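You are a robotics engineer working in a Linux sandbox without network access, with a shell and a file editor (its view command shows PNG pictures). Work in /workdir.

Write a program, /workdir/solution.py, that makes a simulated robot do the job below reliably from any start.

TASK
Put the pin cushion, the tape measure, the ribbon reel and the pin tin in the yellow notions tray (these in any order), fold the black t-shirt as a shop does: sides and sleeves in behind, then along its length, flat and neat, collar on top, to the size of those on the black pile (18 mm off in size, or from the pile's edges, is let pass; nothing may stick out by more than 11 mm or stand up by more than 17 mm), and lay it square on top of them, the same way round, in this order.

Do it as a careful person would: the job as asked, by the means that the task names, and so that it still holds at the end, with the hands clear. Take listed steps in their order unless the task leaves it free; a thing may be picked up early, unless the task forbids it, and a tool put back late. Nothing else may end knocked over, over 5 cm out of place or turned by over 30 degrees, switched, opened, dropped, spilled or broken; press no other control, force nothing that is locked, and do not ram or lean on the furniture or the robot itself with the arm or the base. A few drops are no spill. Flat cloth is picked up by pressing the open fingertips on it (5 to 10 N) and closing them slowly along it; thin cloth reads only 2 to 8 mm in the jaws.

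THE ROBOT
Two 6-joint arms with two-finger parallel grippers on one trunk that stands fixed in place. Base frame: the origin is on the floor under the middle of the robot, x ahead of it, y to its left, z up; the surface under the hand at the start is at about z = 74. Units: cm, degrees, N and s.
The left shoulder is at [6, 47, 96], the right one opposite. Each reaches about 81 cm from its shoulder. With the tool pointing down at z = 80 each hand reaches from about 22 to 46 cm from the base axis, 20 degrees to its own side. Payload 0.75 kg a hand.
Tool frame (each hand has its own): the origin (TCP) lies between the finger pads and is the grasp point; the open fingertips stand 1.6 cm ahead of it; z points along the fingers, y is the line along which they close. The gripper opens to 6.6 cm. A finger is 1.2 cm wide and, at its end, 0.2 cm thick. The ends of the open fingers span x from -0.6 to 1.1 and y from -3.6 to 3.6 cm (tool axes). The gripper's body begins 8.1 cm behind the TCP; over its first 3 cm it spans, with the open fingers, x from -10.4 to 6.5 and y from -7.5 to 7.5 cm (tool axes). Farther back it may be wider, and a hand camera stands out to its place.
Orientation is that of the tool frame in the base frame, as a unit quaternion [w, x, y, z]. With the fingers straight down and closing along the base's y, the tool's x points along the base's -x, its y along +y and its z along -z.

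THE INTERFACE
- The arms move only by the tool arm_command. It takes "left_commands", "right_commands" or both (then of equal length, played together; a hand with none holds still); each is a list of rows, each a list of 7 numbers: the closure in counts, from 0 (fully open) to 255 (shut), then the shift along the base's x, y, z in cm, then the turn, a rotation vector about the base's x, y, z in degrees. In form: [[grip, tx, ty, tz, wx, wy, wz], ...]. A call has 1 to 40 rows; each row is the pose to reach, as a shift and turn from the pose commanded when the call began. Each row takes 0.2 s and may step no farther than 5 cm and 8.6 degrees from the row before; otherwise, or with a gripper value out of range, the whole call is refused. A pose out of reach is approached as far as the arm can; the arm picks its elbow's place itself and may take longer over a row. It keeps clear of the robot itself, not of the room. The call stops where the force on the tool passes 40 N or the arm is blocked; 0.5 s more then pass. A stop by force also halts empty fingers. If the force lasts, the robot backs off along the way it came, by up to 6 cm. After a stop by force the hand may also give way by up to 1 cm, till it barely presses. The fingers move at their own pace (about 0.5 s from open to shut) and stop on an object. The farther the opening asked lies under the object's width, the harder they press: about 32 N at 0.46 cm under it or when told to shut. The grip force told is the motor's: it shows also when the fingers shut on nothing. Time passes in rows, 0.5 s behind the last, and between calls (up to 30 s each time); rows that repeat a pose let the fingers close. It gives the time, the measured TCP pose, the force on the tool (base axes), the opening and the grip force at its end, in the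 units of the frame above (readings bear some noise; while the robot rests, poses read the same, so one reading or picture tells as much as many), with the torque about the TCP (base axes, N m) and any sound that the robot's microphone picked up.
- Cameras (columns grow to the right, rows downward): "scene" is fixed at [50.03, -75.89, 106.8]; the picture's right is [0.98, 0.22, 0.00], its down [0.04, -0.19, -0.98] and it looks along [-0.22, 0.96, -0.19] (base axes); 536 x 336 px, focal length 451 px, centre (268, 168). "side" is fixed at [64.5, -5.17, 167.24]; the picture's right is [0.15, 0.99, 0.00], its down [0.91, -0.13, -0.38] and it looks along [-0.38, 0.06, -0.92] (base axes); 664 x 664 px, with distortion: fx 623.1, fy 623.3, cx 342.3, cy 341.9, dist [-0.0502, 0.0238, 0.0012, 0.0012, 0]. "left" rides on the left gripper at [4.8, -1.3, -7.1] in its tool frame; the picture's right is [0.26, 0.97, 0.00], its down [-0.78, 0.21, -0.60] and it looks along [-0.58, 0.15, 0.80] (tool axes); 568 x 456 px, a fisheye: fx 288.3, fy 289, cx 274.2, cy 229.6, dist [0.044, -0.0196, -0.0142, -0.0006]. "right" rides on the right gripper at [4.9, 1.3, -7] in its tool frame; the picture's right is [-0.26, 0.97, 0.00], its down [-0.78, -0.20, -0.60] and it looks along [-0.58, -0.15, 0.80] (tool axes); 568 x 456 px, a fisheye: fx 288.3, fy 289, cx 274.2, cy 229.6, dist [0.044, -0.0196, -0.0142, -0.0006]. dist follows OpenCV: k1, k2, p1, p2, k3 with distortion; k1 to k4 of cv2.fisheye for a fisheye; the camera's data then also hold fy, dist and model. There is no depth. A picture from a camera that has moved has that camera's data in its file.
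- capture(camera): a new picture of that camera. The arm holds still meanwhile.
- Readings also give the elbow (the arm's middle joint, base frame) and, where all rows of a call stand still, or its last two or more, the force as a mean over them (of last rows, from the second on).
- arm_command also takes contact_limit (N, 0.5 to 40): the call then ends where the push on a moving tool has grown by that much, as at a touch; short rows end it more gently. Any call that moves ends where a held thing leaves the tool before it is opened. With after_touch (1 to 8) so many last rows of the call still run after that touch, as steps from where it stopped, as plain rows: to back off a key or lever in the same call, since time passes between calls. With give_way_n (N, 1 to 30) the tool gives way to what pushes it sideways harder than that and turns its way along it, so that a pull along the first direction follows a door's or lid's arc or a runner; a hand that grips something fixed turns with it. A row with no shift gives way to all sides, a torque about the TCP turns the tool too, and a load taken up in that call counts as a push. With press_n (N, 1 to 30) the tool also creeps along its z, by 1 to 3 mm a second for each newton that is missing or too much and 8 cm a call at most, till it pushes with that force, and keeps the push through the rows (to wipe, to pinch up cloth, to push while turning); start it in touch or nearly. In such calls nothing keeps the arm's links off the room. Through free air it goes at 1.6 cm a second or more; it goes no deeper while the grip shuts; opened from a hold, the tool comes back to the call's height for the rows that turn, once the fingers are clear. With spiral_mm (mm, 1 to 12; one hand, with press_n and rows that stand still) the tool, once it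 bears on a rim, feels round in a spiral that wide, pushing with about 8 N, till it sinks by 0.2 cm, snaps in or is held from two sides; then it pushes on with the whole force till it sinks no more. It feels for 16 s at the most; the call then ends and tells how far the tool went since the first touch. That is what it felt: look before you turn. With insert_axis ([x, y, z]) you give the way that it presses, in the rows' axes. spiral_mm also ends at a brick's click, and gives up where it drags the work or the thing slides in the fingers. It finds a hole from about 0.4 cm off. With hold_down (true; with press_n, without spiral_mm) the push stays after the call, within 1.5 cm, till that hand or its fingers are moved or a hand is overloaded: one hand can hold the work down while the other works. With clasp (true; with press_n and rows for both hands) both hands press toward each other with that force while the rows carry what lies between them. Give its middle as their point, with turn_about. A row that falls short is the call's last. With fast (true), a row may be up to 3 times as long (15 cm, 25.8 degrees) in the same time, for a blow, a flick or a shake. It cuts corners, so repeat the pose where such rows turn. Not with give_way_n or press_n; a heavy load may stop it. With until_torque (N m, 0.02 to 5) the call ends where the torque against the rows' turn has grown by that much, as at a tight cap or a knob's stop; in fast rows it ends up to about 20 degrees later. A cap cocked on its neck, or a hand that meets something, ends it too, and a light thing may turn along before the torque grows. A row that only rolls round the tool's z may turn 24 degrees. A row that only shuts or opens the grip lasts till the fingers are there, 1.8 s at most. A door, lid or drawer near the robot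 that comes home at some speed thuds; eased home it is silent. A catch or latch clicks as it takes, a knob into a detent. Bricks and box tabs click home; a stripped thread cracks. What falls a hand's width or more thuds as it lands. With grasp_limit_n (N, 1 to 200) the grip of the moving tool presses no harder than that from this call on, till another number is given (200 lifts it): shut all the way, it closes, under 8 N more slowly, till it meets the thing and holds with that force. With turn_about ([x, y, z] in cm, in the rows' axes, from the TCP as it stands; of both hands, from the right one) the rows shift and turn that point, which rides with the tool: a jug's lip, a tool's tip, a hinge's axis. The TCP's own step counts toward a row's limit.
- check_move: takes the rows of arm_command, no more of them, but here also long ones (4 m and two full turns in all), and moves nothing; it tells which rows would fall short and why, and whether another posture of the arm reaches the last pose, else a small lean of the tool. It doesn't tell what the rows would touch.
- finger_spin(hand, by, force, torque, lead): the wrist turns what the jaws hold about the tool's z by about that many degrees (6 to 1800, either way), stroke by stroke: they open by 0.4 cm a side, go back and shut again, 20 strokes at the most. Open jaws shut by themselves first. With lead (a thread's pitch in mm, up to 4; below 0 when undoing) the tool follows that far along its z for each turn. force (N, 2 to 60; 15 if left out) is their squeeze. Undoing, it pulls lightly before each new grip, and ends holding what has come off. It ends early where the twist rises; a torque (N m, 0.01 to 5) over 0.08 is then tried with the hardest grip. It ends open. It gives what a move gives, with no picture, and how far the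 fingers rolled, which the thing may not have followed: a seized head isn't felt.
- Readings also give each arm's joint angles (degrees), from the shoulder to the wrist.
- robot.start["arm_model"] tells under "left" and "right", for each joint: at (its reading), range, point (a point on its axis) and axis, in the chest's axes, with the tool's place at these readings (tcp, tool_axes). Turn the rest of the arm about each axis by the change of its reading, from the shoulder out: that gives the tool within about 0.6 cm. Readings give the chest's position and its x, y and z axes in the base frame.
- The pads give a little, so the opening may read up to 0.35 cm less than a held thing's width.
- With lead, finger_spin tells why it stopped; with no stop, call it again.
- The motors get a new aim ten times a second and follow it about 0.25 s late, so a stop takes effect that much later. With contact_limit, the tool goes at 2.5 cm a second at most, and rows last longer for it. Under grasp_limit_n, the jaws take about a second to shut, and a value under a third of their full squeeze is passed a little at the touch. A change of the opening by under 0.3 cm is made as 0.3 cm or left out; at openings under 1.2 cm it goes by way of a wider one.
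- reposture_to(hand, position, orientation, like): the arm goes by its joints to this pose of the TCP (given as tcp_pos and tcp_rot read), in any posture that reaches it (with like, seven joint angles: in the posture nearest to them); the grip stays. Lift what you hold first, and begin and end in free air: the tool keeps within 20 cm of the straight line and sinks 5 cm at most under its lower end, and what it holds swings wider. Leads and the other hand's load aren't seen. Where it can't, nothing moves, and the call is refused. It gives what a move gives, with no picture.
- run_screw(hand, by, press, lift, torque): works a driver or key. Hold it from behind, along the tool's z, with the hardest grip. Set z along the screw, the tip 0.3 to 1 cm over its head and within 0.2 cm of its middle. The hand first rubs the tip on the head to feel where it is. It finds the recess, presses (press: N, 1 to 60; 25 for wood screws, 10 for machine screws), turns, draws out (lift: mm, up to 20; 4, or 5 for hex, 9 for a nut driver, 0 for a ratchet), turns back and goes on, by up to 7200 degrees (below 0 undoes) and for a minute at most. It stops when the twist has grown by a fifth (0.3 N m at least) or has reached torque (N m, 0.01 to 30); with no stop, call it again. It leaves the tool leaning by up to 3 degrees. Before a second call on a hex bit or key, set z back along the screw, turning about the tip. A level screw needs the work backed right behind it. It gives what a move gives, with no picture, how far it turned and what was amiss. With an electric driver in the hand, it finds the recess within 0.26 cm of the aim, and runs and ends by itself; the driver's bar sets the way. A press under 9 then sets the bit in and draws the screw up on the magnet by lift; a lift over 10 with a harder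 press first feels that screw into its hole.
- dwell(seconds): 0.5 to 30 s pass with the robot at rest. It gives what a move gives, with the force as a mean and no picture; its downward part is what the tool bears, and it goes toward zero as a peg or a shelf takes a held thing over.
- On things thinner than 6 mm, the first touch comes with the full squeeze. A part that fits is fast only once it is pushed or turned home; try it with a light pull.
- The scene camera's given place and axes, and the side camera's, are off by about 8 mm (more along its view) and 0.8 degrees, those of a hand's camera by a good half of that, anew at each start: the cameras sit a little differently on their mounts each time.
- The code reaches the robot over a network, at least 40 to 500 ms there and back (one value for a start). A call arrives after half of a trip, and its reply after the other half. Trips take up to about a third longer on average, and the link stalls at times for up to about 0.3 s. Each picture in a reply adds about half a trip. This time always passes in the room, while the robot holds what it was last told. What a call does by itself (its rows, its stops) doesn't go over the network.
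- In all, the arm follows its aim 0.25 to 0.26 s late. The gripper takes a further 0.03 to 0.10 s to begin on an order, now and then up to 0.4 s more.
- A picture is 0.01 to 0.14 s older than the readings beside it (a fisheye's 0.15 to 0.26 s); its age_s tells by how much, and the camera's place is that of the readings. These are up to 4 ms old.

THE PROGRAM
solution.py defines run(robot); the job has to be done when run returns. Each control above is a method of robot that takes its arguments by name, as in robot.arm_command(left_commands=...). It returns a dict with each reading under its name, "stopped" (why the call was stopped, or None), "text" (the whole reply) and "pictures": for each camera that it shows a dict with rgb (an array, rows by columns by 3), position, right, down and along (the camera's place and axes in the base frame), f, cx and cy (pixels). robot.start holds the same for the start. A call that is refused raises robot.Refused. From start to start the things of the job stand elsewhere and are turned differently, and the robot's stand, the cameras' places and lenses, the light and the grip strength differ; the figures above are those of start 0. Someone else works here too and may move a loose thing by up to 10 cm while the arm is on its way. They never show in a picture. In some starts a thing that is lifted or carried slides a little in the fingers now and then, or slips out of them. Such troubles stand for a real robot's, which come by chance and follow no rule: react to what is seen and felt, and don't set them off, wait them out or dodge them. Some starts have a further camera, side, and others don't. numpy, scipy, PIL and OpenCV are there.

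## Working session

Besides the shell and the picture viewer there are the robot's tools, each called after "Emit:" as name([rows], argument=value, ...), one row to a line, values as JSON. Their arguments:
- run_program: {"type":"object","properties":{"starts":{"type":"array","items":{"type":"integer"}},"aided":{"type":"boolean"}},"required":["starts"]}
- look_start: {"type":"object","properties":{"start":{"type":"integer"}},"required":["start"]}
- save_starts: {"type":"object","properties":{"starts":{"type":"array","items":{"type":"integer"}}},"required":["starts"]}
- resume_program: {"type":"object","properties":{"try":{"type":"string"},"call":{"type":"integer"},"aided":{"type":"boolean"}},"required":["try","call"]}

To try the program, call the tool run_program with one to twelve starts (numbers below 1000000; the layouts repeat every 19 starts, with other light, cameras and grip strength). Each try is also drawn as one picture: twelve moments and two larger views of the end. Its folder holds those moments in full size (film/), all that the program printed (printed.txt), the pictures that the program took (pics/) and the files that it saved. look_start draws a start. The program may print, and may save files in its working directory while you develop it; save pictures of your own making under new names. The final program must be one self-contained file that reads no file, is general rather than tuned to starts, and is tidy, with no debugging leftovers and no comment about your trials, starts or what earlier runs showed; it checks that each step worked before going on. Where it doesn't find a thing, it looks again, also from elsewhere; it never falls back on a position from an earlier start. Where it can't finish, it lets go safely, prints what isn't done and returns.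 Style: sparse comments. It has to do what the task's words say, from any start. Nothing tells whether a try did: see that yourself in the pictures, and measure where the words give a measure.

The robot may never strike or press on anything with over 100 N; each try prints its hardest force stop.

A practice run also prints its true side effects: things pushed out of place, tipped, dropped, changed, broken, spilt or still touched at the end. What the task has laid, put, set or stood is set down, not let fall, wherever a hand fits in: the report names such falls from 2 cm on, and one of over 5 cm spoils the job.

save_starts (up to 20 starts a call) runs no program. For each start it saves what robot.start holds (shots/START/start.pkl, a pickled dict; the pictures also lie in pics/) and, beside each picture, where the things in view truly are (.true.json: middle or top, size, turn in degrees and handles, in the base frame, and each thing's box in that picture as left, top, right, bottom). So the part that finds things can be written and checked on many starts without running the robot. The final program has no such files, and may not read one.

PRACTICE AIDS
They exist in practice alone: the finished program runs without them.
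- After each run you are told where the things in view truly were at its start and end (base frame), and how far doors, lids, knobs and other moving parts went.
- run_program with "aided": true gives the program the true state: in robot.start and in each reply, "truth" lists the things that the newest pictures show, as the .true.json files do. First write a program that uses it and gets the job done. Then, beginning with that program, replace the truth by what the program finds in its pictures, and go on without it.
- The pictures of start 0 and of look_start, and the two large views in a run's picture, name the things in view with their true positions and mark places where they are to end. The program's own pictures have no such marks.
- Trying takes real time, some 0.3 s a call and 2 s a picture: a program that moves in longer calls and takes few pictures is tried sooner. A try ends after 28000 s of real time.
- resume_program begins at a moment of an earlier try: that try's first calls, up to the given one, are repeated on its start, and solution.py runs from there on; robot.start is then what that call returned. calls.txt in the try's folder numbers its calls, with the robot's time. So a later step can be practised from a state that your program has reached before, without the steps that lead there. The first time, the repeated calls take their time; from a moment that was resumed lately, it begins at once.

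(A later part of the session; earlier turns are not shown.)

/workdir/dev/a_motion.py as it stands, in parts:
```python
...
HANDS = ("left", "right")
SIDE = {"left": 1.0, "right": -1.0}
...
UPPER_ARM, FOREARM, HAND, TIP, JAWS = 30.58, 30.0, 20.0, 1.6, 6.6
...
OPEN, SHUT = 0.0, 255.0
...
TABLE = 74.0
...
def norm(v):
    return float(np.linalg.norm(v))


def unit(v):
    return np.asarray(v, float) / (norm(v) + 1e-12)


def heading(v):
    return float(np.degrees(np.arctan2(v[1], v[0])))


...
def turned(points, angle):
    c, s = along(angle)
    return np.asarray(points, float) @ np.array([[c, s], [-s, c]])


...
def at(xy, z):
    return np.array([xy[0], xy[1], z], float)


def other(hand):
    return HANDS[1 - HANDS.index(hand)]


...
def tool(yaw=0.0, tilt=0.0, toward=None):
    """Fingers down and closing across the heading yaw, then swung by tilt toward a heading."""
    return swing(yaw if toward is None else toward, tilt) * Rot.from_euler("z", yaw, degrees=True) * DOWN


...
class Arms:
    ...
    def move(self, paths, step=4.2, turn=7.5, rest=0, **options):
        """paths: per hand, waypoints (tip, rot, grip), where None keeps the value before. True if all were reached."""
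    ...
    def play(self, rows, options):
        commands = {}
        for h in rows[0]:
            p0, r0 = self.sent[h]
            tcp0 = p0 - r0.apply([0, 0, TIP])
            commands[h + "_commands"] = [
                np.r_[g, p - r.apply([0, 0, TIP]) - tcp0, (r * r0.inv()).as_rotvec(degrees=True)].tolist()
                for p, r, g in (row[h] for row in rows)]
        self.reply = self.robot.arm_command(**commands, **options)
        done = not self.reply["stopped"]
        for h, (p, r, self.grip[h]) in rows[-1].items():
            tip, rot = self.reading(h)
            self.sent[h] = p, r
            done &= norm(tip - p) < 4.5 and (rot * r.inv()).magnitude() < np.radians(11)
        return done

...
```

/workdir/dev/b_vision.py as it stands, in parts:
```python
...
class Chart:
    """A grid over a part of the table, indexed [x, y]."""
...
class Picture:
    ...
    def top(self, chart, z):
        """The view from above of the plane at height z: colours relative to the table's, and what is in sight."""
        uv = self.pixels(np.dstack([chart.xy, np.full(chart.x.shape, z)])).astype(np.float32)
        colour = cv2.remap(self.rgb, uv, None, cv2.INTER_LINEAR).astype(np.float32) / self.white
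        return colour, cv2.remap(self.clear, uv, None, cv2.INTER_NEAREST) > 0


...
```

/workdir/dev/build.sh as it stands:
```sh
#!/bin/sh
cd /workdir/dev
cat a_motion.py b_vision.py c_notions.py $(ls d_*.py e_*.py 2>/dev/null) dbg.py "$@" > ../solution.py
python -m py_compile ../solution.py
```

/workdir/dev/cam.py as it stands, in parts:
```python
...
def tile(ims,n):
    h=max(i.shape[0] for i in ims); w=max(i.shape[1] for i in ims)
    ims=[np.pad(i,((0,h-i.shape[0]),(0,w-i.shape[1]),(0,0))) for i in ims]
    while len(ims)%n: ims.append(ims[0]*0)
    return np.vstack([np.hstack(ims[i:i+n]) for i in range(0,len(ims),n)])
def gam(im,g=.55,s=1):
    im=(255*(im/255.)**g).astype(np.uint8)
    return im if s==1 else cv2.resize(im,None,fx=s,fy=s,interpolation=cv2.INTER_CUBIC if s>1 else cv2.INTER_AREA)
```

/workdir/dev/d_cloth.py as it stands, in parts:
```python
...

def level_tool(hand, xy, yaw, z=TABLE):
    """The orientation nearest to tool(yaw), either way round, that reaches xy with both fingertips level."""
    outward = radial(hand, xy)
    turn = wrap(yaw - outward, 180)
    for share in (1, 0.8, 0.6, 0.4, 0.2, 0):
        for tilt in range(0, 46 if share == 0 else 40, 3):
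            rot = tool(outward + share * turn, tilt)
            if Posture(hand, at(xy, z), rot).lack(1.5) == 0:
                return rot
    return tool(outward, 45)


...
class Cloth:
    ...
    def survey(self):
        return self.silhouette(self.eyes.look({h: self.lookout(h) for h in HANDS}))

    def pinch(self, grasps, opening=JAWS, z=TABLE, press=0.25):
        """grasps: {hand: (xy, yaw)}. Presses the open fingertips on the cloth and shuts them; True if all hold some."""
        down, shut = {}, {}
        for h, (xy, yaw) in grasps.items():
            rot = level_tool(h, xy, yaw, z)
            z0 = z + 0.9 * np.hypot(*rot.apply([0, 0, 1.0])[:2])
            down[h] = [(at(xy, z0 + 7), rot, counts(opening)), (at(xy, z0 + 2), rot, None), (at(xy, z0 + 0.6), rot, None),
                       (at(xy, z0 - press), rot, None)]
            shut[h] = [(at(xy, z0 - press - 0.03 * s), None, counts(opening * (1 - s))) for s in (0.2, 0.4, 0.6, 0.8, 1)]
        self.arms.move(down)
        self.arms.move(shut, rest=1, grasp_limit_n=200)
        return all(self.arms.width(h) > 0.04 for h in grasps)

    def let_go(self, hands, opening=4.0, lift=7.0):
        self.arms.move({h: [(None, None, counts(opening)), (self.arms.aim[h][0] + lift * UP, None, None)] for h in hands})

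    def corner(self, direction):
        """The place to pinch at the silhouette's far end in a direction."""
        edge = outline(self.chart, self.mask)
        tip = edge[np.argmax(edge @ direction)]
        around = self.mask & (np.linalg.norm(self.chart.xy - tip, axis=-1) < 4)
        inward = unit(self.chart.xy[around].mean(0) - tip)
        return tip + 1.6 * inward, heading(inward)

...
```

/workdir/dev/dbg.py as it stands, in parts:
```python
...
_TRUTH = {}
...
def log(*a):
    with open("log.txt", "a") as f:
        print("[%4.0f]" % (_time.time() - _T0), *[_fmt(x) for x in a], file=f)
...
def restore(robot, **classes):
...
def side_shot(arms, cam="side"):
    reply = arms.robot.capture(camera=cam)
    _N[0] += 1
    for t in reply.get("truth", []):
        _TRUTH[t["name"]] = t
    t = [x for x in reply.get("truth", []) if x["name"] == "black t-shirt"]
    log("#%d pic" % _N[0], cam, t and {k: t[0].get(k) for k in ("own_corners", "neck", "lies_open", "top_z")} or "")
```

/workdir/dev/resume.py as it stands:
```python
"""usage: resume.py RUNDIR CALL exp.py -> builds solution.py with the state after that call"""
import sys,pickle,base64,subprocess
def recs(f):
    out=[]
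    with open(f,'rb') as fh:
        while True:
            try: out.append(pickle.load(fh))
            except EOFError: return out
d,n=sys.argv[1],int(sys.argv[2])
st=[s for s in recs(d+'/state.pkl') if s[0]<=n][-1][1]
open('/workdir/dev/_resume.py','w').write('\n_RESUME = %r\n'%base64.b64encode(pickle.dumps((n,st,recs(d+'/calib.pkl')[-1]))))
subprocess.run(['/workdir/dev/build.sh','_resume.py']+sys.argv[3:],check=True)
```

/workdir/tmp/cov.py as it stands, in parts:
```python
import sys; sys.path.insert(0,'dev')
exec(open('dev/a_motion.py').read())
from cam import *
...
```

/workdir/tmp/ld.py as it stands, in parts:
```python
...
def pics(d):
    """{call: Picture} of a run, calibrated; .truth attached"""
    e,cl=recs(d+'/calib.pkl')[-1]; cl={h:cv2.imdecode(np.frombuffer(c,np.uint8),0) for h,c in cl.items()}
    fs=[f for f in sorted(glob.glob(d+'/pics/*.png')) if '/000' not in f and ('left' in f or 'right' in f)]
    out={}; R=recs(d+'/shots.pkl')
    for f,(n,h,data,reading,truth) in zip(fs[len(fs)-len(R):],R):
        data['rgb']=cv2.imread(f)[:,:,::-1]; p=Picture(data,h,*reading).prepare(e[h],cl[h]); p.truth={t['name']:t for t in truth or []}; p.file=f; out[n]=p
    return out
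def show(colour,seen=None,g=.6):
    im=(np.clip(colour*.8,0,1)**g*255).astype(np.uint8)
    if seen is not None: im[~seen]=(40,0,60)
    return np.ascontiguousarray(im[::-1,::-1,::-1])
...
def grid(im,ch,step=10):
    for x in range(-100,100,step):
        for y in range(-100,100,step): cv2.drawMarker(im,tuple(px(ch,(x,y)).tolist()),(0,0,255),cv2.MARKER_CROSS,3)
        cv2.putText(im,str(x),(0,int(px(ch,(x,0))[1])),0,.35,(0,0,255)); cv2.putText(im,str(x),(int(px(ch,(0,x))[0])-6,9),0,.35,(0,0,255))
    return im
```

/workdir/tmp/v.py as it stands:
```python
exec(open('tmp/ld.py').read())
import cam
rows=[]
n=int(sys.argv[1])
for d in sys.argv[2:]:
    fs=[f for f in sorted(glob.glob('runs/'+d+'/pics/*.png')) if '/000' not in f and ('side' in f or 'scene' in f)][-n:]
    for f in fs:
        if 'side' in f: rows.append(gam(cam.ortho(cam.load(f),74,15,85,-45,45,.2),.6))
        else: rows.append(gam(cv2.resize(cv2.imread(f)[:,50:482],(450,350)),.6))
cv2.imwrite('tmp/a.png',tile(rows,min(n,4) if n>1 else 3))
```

View /workdir/tmp/a.png

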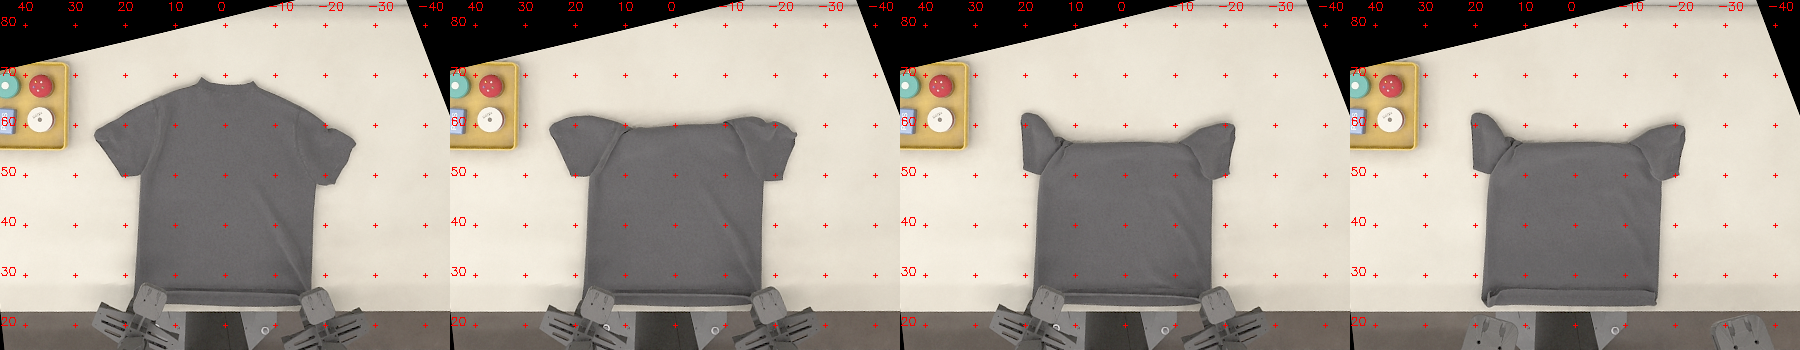

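```bash
cd /workdir; python - <<'E'
exec(open('tmp/ld.py').read())
import cam
P=pics('runs/012_start12')
ch=Chart(18,42,-24,24,.07)
ims=[grid(show(*P[n].top(ch,74.3),.45),ch,5) for n in (110,111)]
fs=sorted(glob.glob('runs/011_start12/pics/*scene.png'))
a=gam(cv2.resize(cv2.imread(fs[-1])[130:260,200:400],None,fx=3.4,fy=2.63,interpolation=cv2.INTER_CUBIC),.45)
b=gam(cv2.resize(cv2.imread(fs[-2])[0:230,0:200],None,fx=1.5,fy=1.48,interpolation=cv2.INTER_CUBIC),.45)
cv2.imwrite('tmp/a.png',tile(ims+[cv2.resize(a,ims[0].shape[1::-1]),cv2.resize(b,ims[0].shape[1::-1])],2))
E
```

```text
(no output)
```

View /workdir/tmp/a.png

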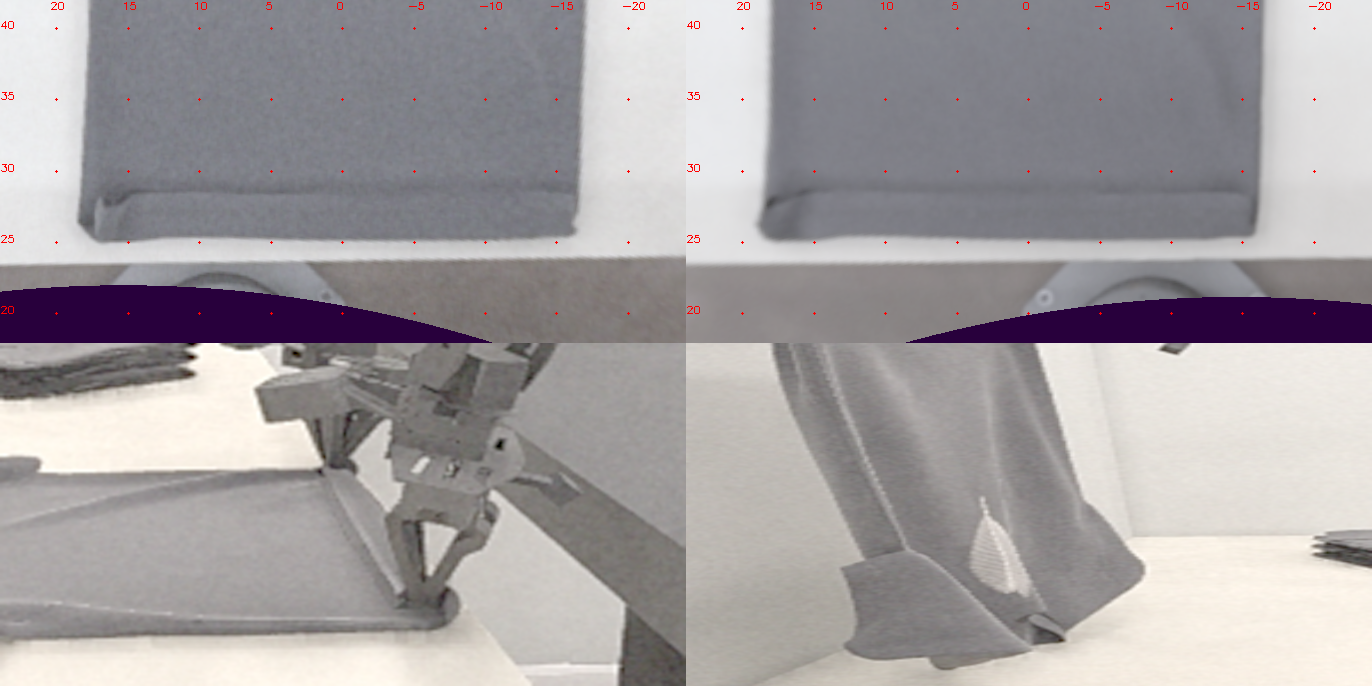

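```bash
cd /workdir
cat > dev/exp7.py <<'E'


def truth_frame():
    t = _TRUTH["black t-shirt"]
    k, neck = np.array(t["own_corners"])[:, :2], np.array(t["neck"])[:2]
    hem = k[:2].mean(0)
    return neck, heading(neck - hem), norm(neck - hem), {"left": max(k[2:], key=lambda p: p[1]), "right": min(k[2:], key=lambda p: p[1])}


def run(robot):
    S = restore(robot)
    c, arms = S["cloth"], S["arms"]
    c.survey()
    g = {h: c.corner(unit([1, s])) for h, s in SIDE.items()}
    c.pinch({h: (g[h][0] + [0.3, 0], -75 * s) for h, s in SIDE.items()}, opening=4.5)
    span = norm(g["left"][0] - g["right"][0]) + 0.5
    def both(x, z, tilt, toward=22):
        return {h: ((x, s * span / 2, z), tool(-90 * s, tilt, -toward * s), None) for h, s in SIDE.items()}
    def go(ws, **k):
        arms.move({h: [w[h] for w in ws] for h in HANDS}, **k)
    go([{h: (at(arms.aim[h][0], 84), None, None) for h in HANDS}, both(48, 125, 60)])
    go([both(71, 124, 80), both(69, 116, 72), both(50, 97, 45), both(30, 77.5, 10), both(23, 75.5, 0)], step=4.6, turn=8)
    side_shot(arms, "scene")
    c.let_go(HANDS)
    c.survey()
    side_shot(arms)
    top, yaw, L, sleeves = truth_frame()
    log("frame", top, yaw, L)
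    def place(down, y):
        return top + turned([-down, y], yaw)
    for h, s in SIDE.items():
        o = other(h)
        sl = turned(sleeves[h] - top, -yaw) + [-0.8, -1.3 * s]
        hem = np.array([-min(L - 1.3, top[0] - c.near - 2), 16 * s])
        c.pinch({h: (place(-sl[0], sl[1]), 0), o: (place(-hem[0], hem[1]), 45 * s)}, opening=4.5)
        paths = {h: [], o: []}
        for a in np.linspace(0, 1, 9)[1:]:
            for hand, p, y0, y1 in ((h, sl, 0, 0), (o, hem, 45 * s, -45 * s)):
                r = abs(p[1]) - 10.4
                y = s * (10.4 + r * np.cos(a * np.pi))
                z = TABLE + 0.65 * r * np.sin(a * np.pi) + 1.3 * min(1, 4 * a) + (1.5 * a if hand == h else 0)
                paths[hand].append((at(place(-p[0], y), z), tool(y0 + a * (y1 - y0)), None))
        arms.move(paths)
        side_shot(arms, "scene")
        c.let_go(HANDS)
        c.survey()
        side_shot(arms)
E
python dev/resume.py runs/009_start12 93 exp7.py
```

```text
(no output)
```

Emit:
resume_program(try="009_start12", call=93, aided=true)

```text
start 12: the program ran to its end; ended at 226 s after 31 calls; force stops 0; side effects: none; picture: runs/013_start12/film.png
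truly, at the start (base frame, cm): pin cushion middle [39.6, 26.7, 75.6], turned -80.0 degrees; yellow notions tray top [58.1, 24.5, 74.4], turned 63.0 degrees; tape measure middle [30.6, 8.0, 75.0], turned -65.0 degrees; ribbon reel middle [33.3, 19.4, 75.1], turned -96.0 degrees; pin tin middle [41.5, 5.8, 75.0], turned -82.0 degrees; black t-shirt middle [51.2, -27.8, 77.0], its own corners (two of the hem, then the upper outer ends) [[43.7, -25.1, 74.2], [49.9, -30.5, 74.4], [49.3, -36.2, 74.1], [46.5, -18.4, 74.1]], the middle of its top edge [60.9, -31.1, 74.9], 18% lying open; notions tray middle [58.1, 24.5, 75.5], turned -117.0 degrees
truly, at the end (base frame, cm): pin cushion middle [68.4, 35.8, 76.0], turned -39.0 degrees; yellow notions tray top [64.6, 39.2, 74.4], turned 89.0 degrees; tape measure middle [68.7, 42.5, 75.4], turned -11.0 degrees; ribbon reel middle [61.9, 35.8, 75.5], turned -61.0 degrees; pin tin middle [61.6, 42.7, 75.4], turned -4.0 degrees; black t-shirt middle [45.0, 1.5, 74.1], its own corners (two of the hem, then the upper outer ends) [[21.6, -16.5, 71.1], [22.0, 17.1, 70.2], [59.5, 19.6, 75.7], [57.5, -22.4, 75.5]], the middle of its top edge [66.7, 2.9, 74.2], 89% lying open
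```

```bash
cd /workdir; cat runs/013_start12/log.txt | grep -v 'pic [lr]' | cut -c1-220 | tail -n +3; sed -i 's/tile(rows,min(n,4) if n>1 else 3)/tile(rows,(n if n<=4 else 3 if n in (5,6,9) else 4) if n>1 else 3)/' tmp/v.py; python tmp/v.py 6 013_start12
```

```text
[  18] #97 t=170.8 l 16 to [62.2, 13.0, 74.3] tilt 39 err [0.5, -0.0, 0.5] F [-4, 3, 5] w 4.47   
[  18] #97 t=170.8 r 16 to [61.0, -18.5, 74.0] tilt 18 err [0.3, -0.3, 0.6] F [-5, -2, 10] w 4.42   
[  82] #98 t=178.3 l 6 to [62.2, 13.0, 74.3] tilt 39 err [0.6, -0.4, 0.6] F [-3, 0, 5] w 0.28 {'grasp_limit_n': 200}  
[  82] #98 t=178.3 r 6 to [61.0, -18.5, 74.0] tilt 18 err [0.5, 0.1, 0.6] F [-2, -1, 10] w 0.32 {'grasp_limit_n': 200}  
[ 109] #99 t=182.0 l 15 to [48.0, 16.0, 125.0] tilt 59 err [0.1, -0.1, -0.1] F [1, 0, -1] w 0.27   
[ 109] #99 t=182.0 r 15 to [48.0, -16.0, 125.0] tilt 59 err [0.0, -0.3, -0.2] F [1, 0, -2] w 0.29   
[ 146] #100 t=187.5 l 24 to [23.0, 16.0, 75.5] tilt 0 err [0.2, -0.2, -0.6] F [0, -1, 2] w 0.27   
[ 146] #100 t=187.5 r 24 to [23.0, -16.0, 75.5] tilt 0 err [0.2, -0.2, -0.4] F [0, 0, 0] w 0.29   
[ 148] #101 pic scene {'own_corners': [[23.0, -16.8, 74.9], [23.4, 16.3, 75.6], [59.6, 19.7, 75.9], [57.5, -22.4, 75.5]], 'neck': [66.8, 2.9, 74.2], 'lies_open': 0.9, 'top_z': 76.4}
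[ 158] #102 t=189.2 l 3 to [23.0, 16.0, 82.5] tilt 0 err [0.2, -0.2, -0.6] F [0, 0, -2] w 3.98   
[ 158] #102 t=189.2 r 3 to [23.0, -16.0, 82.5] tilt 0 err [0.0, -0.3, 0.0] F [0, 0, -1] w 3.99   
[ 167] #103 t=192.5 l 13 to [33.0, 14.0, 112.0] tilt 0 err [0.2, -0.0, -0.2] F [-2, 3, -3] w 6.57   
[ 167] #103 t=192.5 r 13 to [33.0, -14.0, 112.0] tilt 0 err [0.1, -0.3, -0.2] F [-2, -3, -3] w 6.38   
[ 173] #106 pic side {'own_corners': [[21.6, -16.5, 71.1], [22.0, 17.1, 70.2], [59.6, 19.7, 75.9], [57.5, -22.4, 75.5]], 'neck': [66.7, 2.9, 74.2], 'lies_open': 0.89, 'top_z': 76.4}
[ 173] frame [66.7, 2.9] 3.31 44.98
[ 181] #107 t=197.1 l 15 to [58.9, 18.4, 73.8] tilt 5 err [0.3, 0.1, 2.2] F [1, 0, 1] w 4.68   
[ 181] #107 t=197.1 r 15 to [24.9, 16.5, 74.2] tilt 29 err [0.1, -0.2, 3.9] F [-1, -5, 4] w 4.42   
[ 181] TEXT ["right hand out of reach, approached as far as the arm can: row 13 (row 13: the arm would meet the robot's body; short by 1.8 cm and 0.0 degrees)", 'stops so far: 2, the hardest at 40 N']
[ 192] #108 t=199.3 l 6 to [58.9, 18.4, 73.8] tilt 5 err [0.2, 0.1, 1.8] F [-7, 3, 1] w 0.0 {'grasp_limit_n': 200}  
[ 192] #108 t=199.3 r 6 to [24.9, 16.5, 74.2] tilt 29 err [0.2, -0.1, 3.9] F [-1, 1, 3] w 0.0 {'grasp_limit_n': 200}  
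[ 198] #109 t=203.4 l 17 to [59.5, 7.4, 76.8] tilt 22 err [0.1, -0.0, 1.1] F [3, -2, -1] w 0.0   
[ 198] #109 t=203.4 r 17 to [25.5, 5.3, 75.3] tilt 0 err [0.0, -0.6, 3.0] F [1, 5, -1] w 0.0   
[ 199] #110 pic scene {'own_corners': [[21.6, -16.5, 71.1], [22.0, 17.1, 70.2], [59.5, 19.6, 75.7], [57.5, -22.4, 75.5]], 'neck': [66.7, 2.9, 74.2], 'lies_open': 0.89, 'top_z': 76.5}
[ 201] #111 t=206.1 l 4 to [59.5, 7.4, 83.8] tilt 22 err [0.4, -0.3, 2.2] F [0, -1, -2] w 4.0   
[ 201] #111 t=206.1 r 4 to [25.5, 5.3, 82.3] tilt 0 err [0.1, -0.3, 3.5] F [0, 0, -2] w 4.0   
[ 205] #112 t=209.2 l 12 to [33.0, 14.0, 112.0] tilt 0 err [0.3, -0.2, 2.4] F [-1, 0, -2] w 6.59   
[ 205] #112 t=209.2 r 12 to [33.0, -14.0, 112.0] tilt 0 err [-0.2, -0.9, 4.6] F [-3, -2, -4] w 6.59   
[ 211] #115 pic side {'own_corners': [[21.6, -16.5, 71.1], [22.0, 17.1, 70.2], [59.5, 19.6, 75.7], [57.5, -22.4, 75.5]], 'neck': [66.7, 2.9, 74.2], 'lies_open': 0.89, 'top_z': 76.5}
[ 217] #116 t=213.9 r 16 to [56.6, -21.1, 73.8] tilt 0 err [0.2, -0.6, 3.7] F [-1, 0, 0] w 4.49   
[ 217] #116 t=213.9 l 16 to [26.7, -15.4, 74.2] tilt 26 err [0.4, -0.3, 2.4] F [-1, 2, 2] w 4.68   
[ 219] #117 t=216.0 r 6 to [56.6, -21.1, 73.7] tilt 0 err [0.1, -0.6, 3.5] F [-1, 0, 2] w 0.0 {'grasp_limit_n': 200}  
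[ 219] #117 t=216.0 l 6 to [26.7, -15.4, 74.1] tilt 26 err [0.3, -0.4, 2.3] F [-1, 2, 1] w 0.0 {'grasp_limit_n': 200}  
[ 224] #118 t=220.1 r 17 to [55.1, 4.9, 76.8] tilt 39 err [0.2, -0.4, 3.7] F [0, 1, 2] w 0.0   
[ 224] #118 t=220.1 l 17 to [26.1, -4.3, 75.3] tilt 0 err [0.1, -0.2, 1.9] F [1, -3, 0] w 0.0   
[ 224] #119 pic scene {'own_corners': [[21.6, -16.5, 71.1], [22.0, 17.1, 70.2], [59.5, 19.6, 75.7], [57.5, -22.4, 75.5]], 'neck': [66.7, 2.9, 74.2], 'lies_open': 0.89, 'top_z': 76.5}
[ 226] #120 t=222.0 l 4 to [26.1, -4.3, 82.3] tilt 0 err [0.2, -0.3, 2.0] F [1, -2, -2] w 4.0   
[ 226] #120 t=222.0 r 4 to [55.1, 4.9, 83.8] tilt 39 err [0.3, -0.2, 3.4] F [1, 0, -2] w 4.0   
[ 229] #121 t=225.1 l 12 to [33.0, 14.0, 112.0] tilt 0 err [0.0, -0.0, 3.0] F [-1, 2, -3] w 6.59   
[ 229] #121 t=225.1 r 12 to [33.0, -14.0, 112.0] tilt 0 err [0.2, -0.6, 4.0] F [-1, 0, -2] w 6.59   
[ 234] #124 pic side {'own_corners': [[21.6, -16.5, 71.1], [22.0, 17.1, 70.2], [59.5, 19.6, 75.7], [57.5, -22.4, 75.5]], 'neck': [66.7, 2.9, 74.2], 'lies_open': 0.89, 'top_z': 76.5}
```

View /workdir/tmp/a.png

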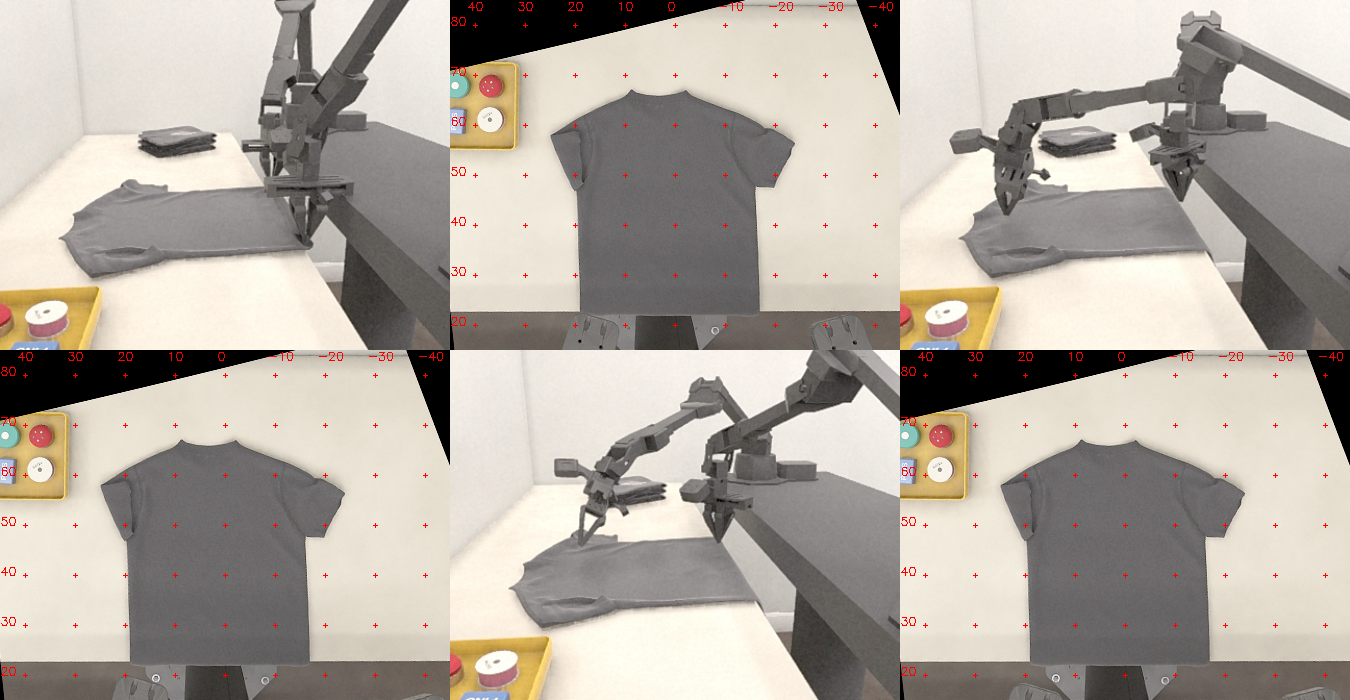

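```bash
cd /workdir; python - <<'E'
s=open('dev/a_motion.py').read()
s=s.replace("""        done = not self.reply["stopped"]
""","""        done = not self.reply["stopped"] and "out of reach" not in self.reply["text"]
""")
open('dev/a_motion.py','w').write(s)
E
cat > dev/exp8.py <<'E'


def run(robot):
    import re
    S = restore(robot)
    c, arms = S["cloth"], S["arms"]
    arms.move({"left": [((40, 50, 110), tool(0), OPEN)], "right": [((36, -10, 100), tool(30), OPEN)]})
    h = "right"
    p0, r0 = arms.sent[h]
    tcp0 = p0 - r0.apply([0, 0, TIP])
    def probe(y, z, rot):
        rows = []
        for x in np.arange(36, 5, -1.0):
            rows.append(np.r_[0, np.array([x, y, z]) - rot.apply([0, 0, TIP]) - tcp0, (rot * r0.inv()).as_rotvec(degrees=True)].tolist())
        t = robot.check_move(right_commands=rows)["text"]
        m = re.findall(r"rows? (\d+)[^(]*\(row \d+: ([^;]*)", t)
        return t
    for y, z, yaw, tilt, toward in [(16, 74, 45, 30, 45), (16, 74, 70, 25, 70), (16, 74, -45, 25, 70), (5, 75, -45, 0, 0), (5, 75, 0, 0, 0), (-9, 74, 90, 0, 0), (-9, 74, 0, 0, 0), (-9, 74, 180, 0, 0), (-16, 74, 90, 20, 180),
                                    (-16, 90, 0, 0, 0), (-16, 100, 0, 0, 0), (-16, 85, 0, 45, 0), (-45, 80, 0, 0, 0), (-45, 80, 90, 0, 0), (-65, 80, 90, 0, 0)]:
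        t = probe(y, z, tool(yaw, tilt, toward))
        log(y, z, yaw, tilt, toward, [l[:260] for l in t.split("\n") if not l.startswith(("left_", "right_", "chest", "time_s", "left j", "right j"))])
E
python dev/resume.py runs/009_start12 93 exp8.py
```

```text
(no output)
```

Emit:
resume_program(try="009_start12", call=93, aided=true)

```text
start 12: the program ran to its end; ended at 170 s after 16 calls; force stops 0; side effects: none; picture: runs/014_start12/film.png
truly, at the start (base frame, cm): pin cushion middle [39.6, 26.7, 75.6], turned -80.0 degrees; yellow notions tray top [58.1, 24.5, 74.4], turned 63.0 degrees; tape measure middle [30.6, 8.0, 75.0], turned -65.0 degrees; ribbon reel middle [33.3, 19.4, 75.1], turned -96.0 degrees; pin tin middle [41.5, 5.8, 75.0], turned -82.0 degrees; black t-shirt middle [51.2, -27.8, 77.0], its own corners (two of the hem, then the upper outer ends) [[43.7, -25.1, 74.2], [49.9, -30.5, 74.4], [49.3, -36.2, 74.1], [46.5, -18.4, 74.1]], the middle of its top edge [60.9, -31.1, 74.9], 18% lying open; notions tray middle [58.1, 24.5, 75.5], turned -117.0 degrees
truly, at the end (base frame, cm): pin cushion middle [68.4, 35.8, 76.0], turned -39.0 degrees; yellow notions tray top [64.6, 39.2, 74.4], turned 89.0 degrees; tape measure middle [68.7, 42.5, 75.4], turned -11.0 degrees; ribbon reel middle [61.9, 35.8, 75.5], turned -61.0 degrees; pin tin middle [61.6, 42.7, 75.4], turned -4.0 degrees; black t-shirt middle [40.6, -1.6, 74.9], its own corners (two of the hem, then the upper outer ends) [[61.5, -20.7, 74.2], [63.1, 13.6, 74.9], [30.0, 24.2, 74.8], [32.0, -24.3, 75.1]], the middle of its top edge [30.0, 0.3, 74.2], 68% lying open; notions tray middle [64.6, 39.2, 75.5], turned -91.0 degrees
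```

```bash
cd /workdir; cat runs/014_start12/log.txt | cut -c1-330; cat runs/014_start12/printed.txt | tail -3
```

```text
[   4] #94 t=167.6 l 9 to [40.0, 50.0, 110.0] tilt 0 err [0.3, -0.2, -0.3] F [-4, 0, -2] w 6.57   
[   4] #94 t=167.6 r 9 to [36.0, -10.0, 100.0] tilt 0 err [0.1, -0.2, -0.1] F [0, 0, 1] w 6.59   
[   5] 16 74 45 30 45 ['right hand would fall short: row 1, 2, 10, 11, 12, 13, 14, 15, 16, 17, 18, 19, 20, 21, 22, 23, 24, 25, 26, 27, 28, 29, 30, 31 (row 1: joint 2 at its end (1 is at the shoulder); short by 1.0 cm and 1.0 degrees; no clear posture reaches the last pose from here)']
[   6] 16 74 70 25 70 ['right hand would fall short: row 1, 2, 3, 11, 12, 13, 14, 15, 16, 17, 18, 19, 20, 21, 22, 23, 24, 25, 26, 27, 28, 29, 30, 31 (row 1: joint 2 at its end (1 is at the shoulder); short by 2.2 cm and 3.0 degrees; no clear posture reaches the last pose from here)']
[   7] 16 74 -45 25 70 ['right hand would fall short: row 1, 2, 3, 12, 13, 14, 15, 16, 17, 18, 19, 20, 21, 22, 23, 24, 25, 26, 27, 28, 29, 30, 31 (row 1: joint 2 at its end (1 is at the shoulder); short by 2.4 cm and 5.0 degrees; no clear posture reaches the last pose from here)']
[   8] 5 75 -45 0 0 ["right hand would fall short: row 14, 15, 16, 17, 18, 19, 20, 21, 22, 23, 24, 25, 26, 27, 28, 29, 30, 31 (row 14: the arm would meet the robot's body; short by 0.8 cm and 0.0 degrees; no clear posture reaches the last pose from here)"]
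[   9] 5 75 0 0 0 ["right hand would fall short: row 15, 16, 17, 18, 19, 20, 21, 22, 23, 24, 25, 26, 27, 28, 29, 30, 31 (row 15: the arm would meet the robot's body; short by 1.2 cm and 0.0 degrees; no clear posture reaches the last pose from here)"]
[  10] -9 74 90 0 0 ["right hand would fall short: row 13, 14, 15, 16, 17, 18, 19, 20, 21, 22, 23, 24, 25, 26, 27, 28, 29, 30, 31 (row 13: the arm would meet the robot's body; short by 1.2 cm and 0.0 degrees; no clear posture reaches the last pose from here)"]
[  11] -9 74 0 0 0 ["right hand would fall short: row 14, 15, 16, 17, 18, 19, 20, 21, 22, 23, 24, 25, 26, 27, 28, 29, 30, 31 (row 14: the arm would meet the robot's body; short by 1.0 cm and 0.0 degrees; no clear posture reaches the last pose from here)"]
[  12] -9 74 180 0 0 ["right hand would fall short: row 17, 18, 19, 20, 21, 22, 23, 24, 25, 26, 27, 28, 29, 30, 31 (row 17: the arm would meet the robot's body; short by 0.4 cm and 0.0 degrees; no clear posture reaches the last pose from here)"]
[  13] -16 74 90 20 180 ["right hand would fall short: row 16, 17, 18, 19, 20, 21, 22, 23, 24, 25, 26, 27, 28, 29, 30, 31 (row 16: the arm would meet the robot's body; short by 0.4 cm and 0.0 degrees; no clear posture reaches the last pose from here)"]
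[  13] -16 90 0 0 0 ['every row is in reach']
[  13] -16 100 0 0 0 ['every row is in reach']
[  14] -16 85 0 45 0 ['every row is in reach']
[  14] -45 80 0 0 0 ["right hand would fall short: row 16, 17, 18, 19, 20, 21, 22, 23, 24, 25, 26, 27, 28, 29, 30, 31 (row 16: the arm would meet the robot's body; short by 1.1 cm and 0.0 degrees; no clear posture reaches the last pose from here)"]
[  15] -45 80 90 0 0 ["right hand would fall short: row 14, 15, 16, 17, 18, 19, 20, 21, 22, 23, 24, 25, 26, 27, 28, 29, 30, 31 (row 14: the arm would meet the robot's body; short by 0.6 cm and 0.0 degrees; no clear posture reaches the last pose from here)"]
[  16] -65 80 90 0 0 ["right hand would fall short: row 27, 28, 29, 30, 31 (row 27: the arm would meet the robot's body; short by 1.1 cm and 0.0 degrees; no clear posture reaches the last pose from here; it does with the tool turned by [11.0, 11.0, 0.0] degrees about the base axes)"]
```

```bash
cd /workdir
python - <<'E'
s=open('dev/exp7.py').read()
s=s.replace("both(71, 124, 80), both(69, 116, 72), both(50, 97, 45), both(30, 77.5, 10), both(23, 75.5, 0)]","both(73, 122, 82), both(71.5, 114, 74), both(52, 96, 45), both(33, 77.5, 10), both(27, 75.5, 0)]")
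s=s.replace("both(48, 125, 60)","both(50, 123, 60)")
s=s.replace("top[0] - c.near - 2","top[0] - 30.5")
s=s.replace("""    side_shot(arms, "scene")
    c.let_go(HANDS)
    c.survey()
    side_shot(arms)
    top""","""    c.let_go(HANDS)
    c.survey()
    side_shot(arms)
    top""")
s+='''    g = {h: (place(min(L - 1.3, top[0] - 30.5), 8.5 * s), -90 * s) for h, s in SIDE.items()}
    c.pinch(g, opening=4.5)
    r = min(L - 1.3, top[0] - 30.5) - 23.7
    paths = {h: [] for h in HANDS}
    for a in np.linspace(0, 1, 11)[1:]:
        for h, s in SIDE.items():
            z = TABLE + 0.75 * r * np.sin(a * np.pi) + 1.3 * min(1, 4 * a) + 1.5 * a
            paths[h].append((at(place(23.7 + r * np.cos(a * np.pi), 8.5 * s), z), tool(-90 * s, 25, -90 * s), None))
    arms.move(paths)
    side_shot(arms, "scene")
    c.let_go(HANDS)
    c.survey()
    side_shot(arms)
    side_shot(arms, "scene")
'''
s=s.replace("    c.pinch(g, opening=4.5)\n    r = min","    c.pinch(g, opening=4.5, tilt=25)\n    r = min")
open('dev/exp7.py','w').write(s)
s=open('dev/d_cloth.py').read()
s=s.replace("def level_tool(hand, xy, yaw, z=TABLE):","def level_tool(hand, xy, yaw, z=TABLE, least=0):")
s=s.replace("for tilt in range(0, 46 if","for tilt in range(least, 46 if")
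s=s.replace("z=TABLE, press=0.25):","z=TABLE, press=0.25, tilt=0):").replace("level_tool(h, xy, yaw, z)","level_tool(h, xy, yaw, z, tilt)")
open('dev/d_cloth.py','w').write(s)
E
python dev/resume.py runs/009_start12 93 exp7.py
```

```text
(no output)
```

Emit:
resume_program(try="009_start12", call=93, aided=true)

```text
start 12: the program ran to its end; ended at 245 s after 40 calls; force stops 0; side effects: none; picture: runs/015_start12/film.png
truly, at the start (base frame, cm): pin cushion middle [39.6, 26.7, 75.6], turned -80.0 degrees; yellow notions tray top [58.1, 24.5, 74.4], turned 63.0 degrees; tape measure middle [30.6, 8.0, 75.0], turned -65.0 degrees; ribbon reel middle [33.3, 19.4, 75.1], turned -96.0 degrees; pin tin middle [41.5, 5.8, 75.0], turned -82.0 degrees; black t-shirt middle [51.2, -27.8, 77.0], its own corners (two of the hem, then the upper outer ends) [[43.7, -25.1, 74.2], [49.9, -30.5, 74.4], [49.3, -36.2, 74.1], [46.5, -18.4, 74.1]], the middle of its top edge [60.9, -31.1, 74.9], 18% lying open; notions tray middle [58.1, 24.5, 75.5], turned -117.0 degrees
truly, at the end (base frame, cm): pin cushion middle [68.4, 35.8, 76.0], turned -39.0 degrees; yellow notions tray top [64.6, 39.2, 74.4], turned 89.0 degrees; tape measure middle [68.7, 42.5, 75.4], turned -11.0 degrees; ribbon reel middle [61.9, 35.8, 75.5], turned -61.0 degrees; pin tin middle [61.6, 42.7, 75.4], turned -4.0 degrees; black t-shirt middle [57.4, -0.5, 75.5], its own corners (two of the hem, then the upper outer ends) [[67.4, -10.7, 75.6], [44.1, -11.3, 74.9], [61.5, 10.6, 75.8], [59.7, 1.6, 76.7]], the middle of its top edge [70.7, 1.8, 74.2], 32% lying open
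```

```bash
cd /workdir; cat runs/015_start12/log.txt | grep -v 'pic [lr]' | grep -v 'w 6\.[0-9]\|w [34]\.[09]' | cut -c1-200 | tail -n +3; python tmp/v.py 8 015_start12
```

```text
[  30] #98 t=173.4 l 6 to [62.2, 13.0, 74.3] tilt 39 err [0.6, -0.4, 0.6] F [-4, 0, 4] w 0.28 {'grasp_limit_n': 200}  
[  30] #98 t=173.4 r 6 to [61.0, -18.5, 74.0] tilt 18 err [0.4, 0.2, 0.6] F [-3, -2, 8] w 0.24 {'grasp_limit_n': 200}  
[  50] #99 t=177.1 l 15 to [50.0, 16.0, 123.0] tilt 59 err [0.1, -0.2, -0.1] F [1, 0, -1] w 0.22   
[  50] #99 t=177.1 r 15 to [50.0, -16.0, 123.0] tilt 59 err [0.1, -0.2, -0.2] F [2, 0, -1] w 0.22   
[  73] #100 t=182.3 l 23 to [27.0, 16.0, 75.5] tilt 0 err [0.3, -0.2, -0.5] F [1, -1, 2] w 0.22   
[  73] #100 t=182.3 r 23 to [27.0, -16.0, 75.5] tilt 0 err [0.1, 0.0, -0.2] F [0, 0, 1] w 0.21   
[  88] #105 pic side {'own_corners': [[27.7, -16.9, 76.0], [28.5, 16.4, 75.7], [62.7, 16.0, 76.7], [61.6, -22.8, 75.5]], 'neck': [71.3, 2.5, 74.3], 'lies_open': 0.88, 'top_z': 77.1}
[  88] frame [71.3, 2.5] 3.64 43.29
[  93] #106 t=191.8 l 15 to [62.0, 14.7, 74.1] tilt 23 err [0.5, -0.1, 0.6] F [-5, 3, 7] w 4.55   
[  93] #106 t=191.8 r 15 to [29.6, 15.9, 74.2] tilt 29 err [0.2, 0.2, 0.5] F [-2, -5, 6] w 4.4   
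[ 110] #107 t=195.0 l 6 to [62.0, 14.7, 74.1] tilt 23 err [0.9, -0.2, 0.7] F [-2, 1, 7] w 0.28 {'grasp_limit_n': 200}  
[ 110] #107 t=195.0 r 6 to [29.6, 15.9, 74.2] tilt 29 err [0.4, 0.4, 0.6] F [0, 2, 7] w 0.36 {'grasp_limit_n': 200}  
[ 134] #108 t=199.1 l 17 to [62.3, 10.0, 76.8] tilt 23 err [0.0, -0.7, -0.1] F [-7, 4, 0] w 0.28   
[ 134] #108 t=199.1 r 17 to [30.3, 4.7, 75.3] tilt 0 err [0.3, -0.1, 0.0] F [3, 7, 2] w 0.34   
[ 136] #109 pic scene {'own_corners': [[26.3, -16.0, 76.5], [31.2, 3.8, 75.6], [62.4, 10.0, 76.8], [61.3, -22.6, 75.5]], 'neck': [71.0, 2.8, 74.2], 'lies_open': 0.68, 'top_z': 78.5}
[ 176] #114 pic side {'own_corners': [[26.1, -16.1, 76.5], [31.9, 4.9, 76.9], [62.2, 11.2, 76.2], [61.3, -22.6, 75.5]], 'neck': [70.6, 3.1, 74.2], 'lies_open': 0.69, 'top_z': 78.3}
[ 181] #115 t=213.9 r 16 to [60.7, -21.6, 73.9] tilt 8 err [0.4, -0.3, 0.6] F [-6, -3, 9] w 4.45   
[ 181] #115 t=213.9 l 16 to [31.6, -16.1, 74.3] tilt 36 err [0.5, -0.5, 0.6] F [-2, 5, 5] w 4.68   
[ 194] #116 t=216.2 r 6 to [60.7, -21.6, 73.9] tilt 8 err [0.4, 0.3, 0.6] F [-2, 0, 10] w 0.29 {'grasp_limit_n': 200}  
[ 194] #116 t=216.2 l 6 to [31.6, -16.1, 74.2] tilt 36 err [0.8, -0.5, 0.6] F [-1, 3, 4] w 0.2 {'grasp_limit_n': 200}  
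[ 219] #117 t=220.5 r 17 to [59.1, 4.3, 76.8] tilt 48 err [0.1, -0.0, -0.1] F [0, 0, 1] w 0.27   
[ 219] #117 t=220.5 l 17 to [30.9, -4.9, 75.3] tilt 0 err [0.4, -0.2, -0.1] F [2, -6, 0] w 0.2   
[ 220] #118 pic scene {'own_corners': [[31.0, -10.0, 79.1], [31.4, 3.9, 76.9], [61.3, 10.3, 75.7], [60.0, 2.6, 77.7]], 'neck': [69.5, 0.7, 74.2], 'lies_open': 0.47, 'top_z': 79.1}
[ 243] #123 pic side {'own_corners': [[31.3, -10.5, 78.9], [31.4, 3.9, 76.9], [61.3, 10.3, 75.7], [58.4, 1.5, 76.6]], 'neck': [69.4, 0.7, 74.2], 'lies_open': 0.48, 'top_z': 78.9}
[ 251] #124 t=230.8 l 15 to [30.0, 8.4, 74.1] tilt 24 err [0.3, -0.2, 0.3] F [-6, 8, 20] w 4.41   
[ 251] #124 t=230.8 r 15 to [31.1, -8.6, 74.1] tilt 24 err [0.3, 0.2, 0.7] F [-3, -5, 20] w 4.49   
[ 267] #125 t=233.2 l 6 to [30.0, 8.4, 74.1] tilt 24 err [0.4, -0.3, 0.3] F [-5, 9, 18] w 0.0 {'grasp_limit_n': 200}  
[ 267] #125 t=233.2 r 6 to [31.1, -8.6, 74.1] tilt 24 err [0.2, 0.6, 0.8] F [-2, -1, 16] w 0.49 {'grasp_limit_n': 200}  
[ 302] #126 t=237.9 l 20 to [64.2, 10.6, 76.8] tilt 38 err [0.2, -0.2, 0.0] F [0, 0, 1] w 0.0   
[ 302] #126 t=237.9 r 20 to [65.3, -6.4, 76.8] tilt 53 err [0.3, 0.0, 0.0] F [1, 0, 2] w 0.39   
[ 304] #127 pic scene {'own_corners': [[64.9, -11.2, 76.1], [44.5, -11.1, 75.2], [61.5, 10.6, 75.7], [60.0, 1.4, 76.6]], 'neck': [71.0, 2.1, 74.2], 'lies_open': 0.3, 'top_z': 80.2}
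[ 330] #132 pic side {'own_corners': [[67.4, -10.7, 75.6], [44.1, -11.3, 74.9], [61.5, 10.6, 75.8], [59.7, 1.6, 76.7]], 'neck': [70.7, 1.8, 74.2], 'lies_open': 0.32, 'top_z': 80.2}
[ 330] #133 pic scene {'own_corners': [[67.4, -10.7, 75.6], [44.1, -11.3, 74.9], [61.5, 10.6, 75.8], [59.7, 1.6, 76.7]], 'neck': [70.7, 1.8, 74.2], 'lies_open': 0.32, 'top_z': 80.2}
```

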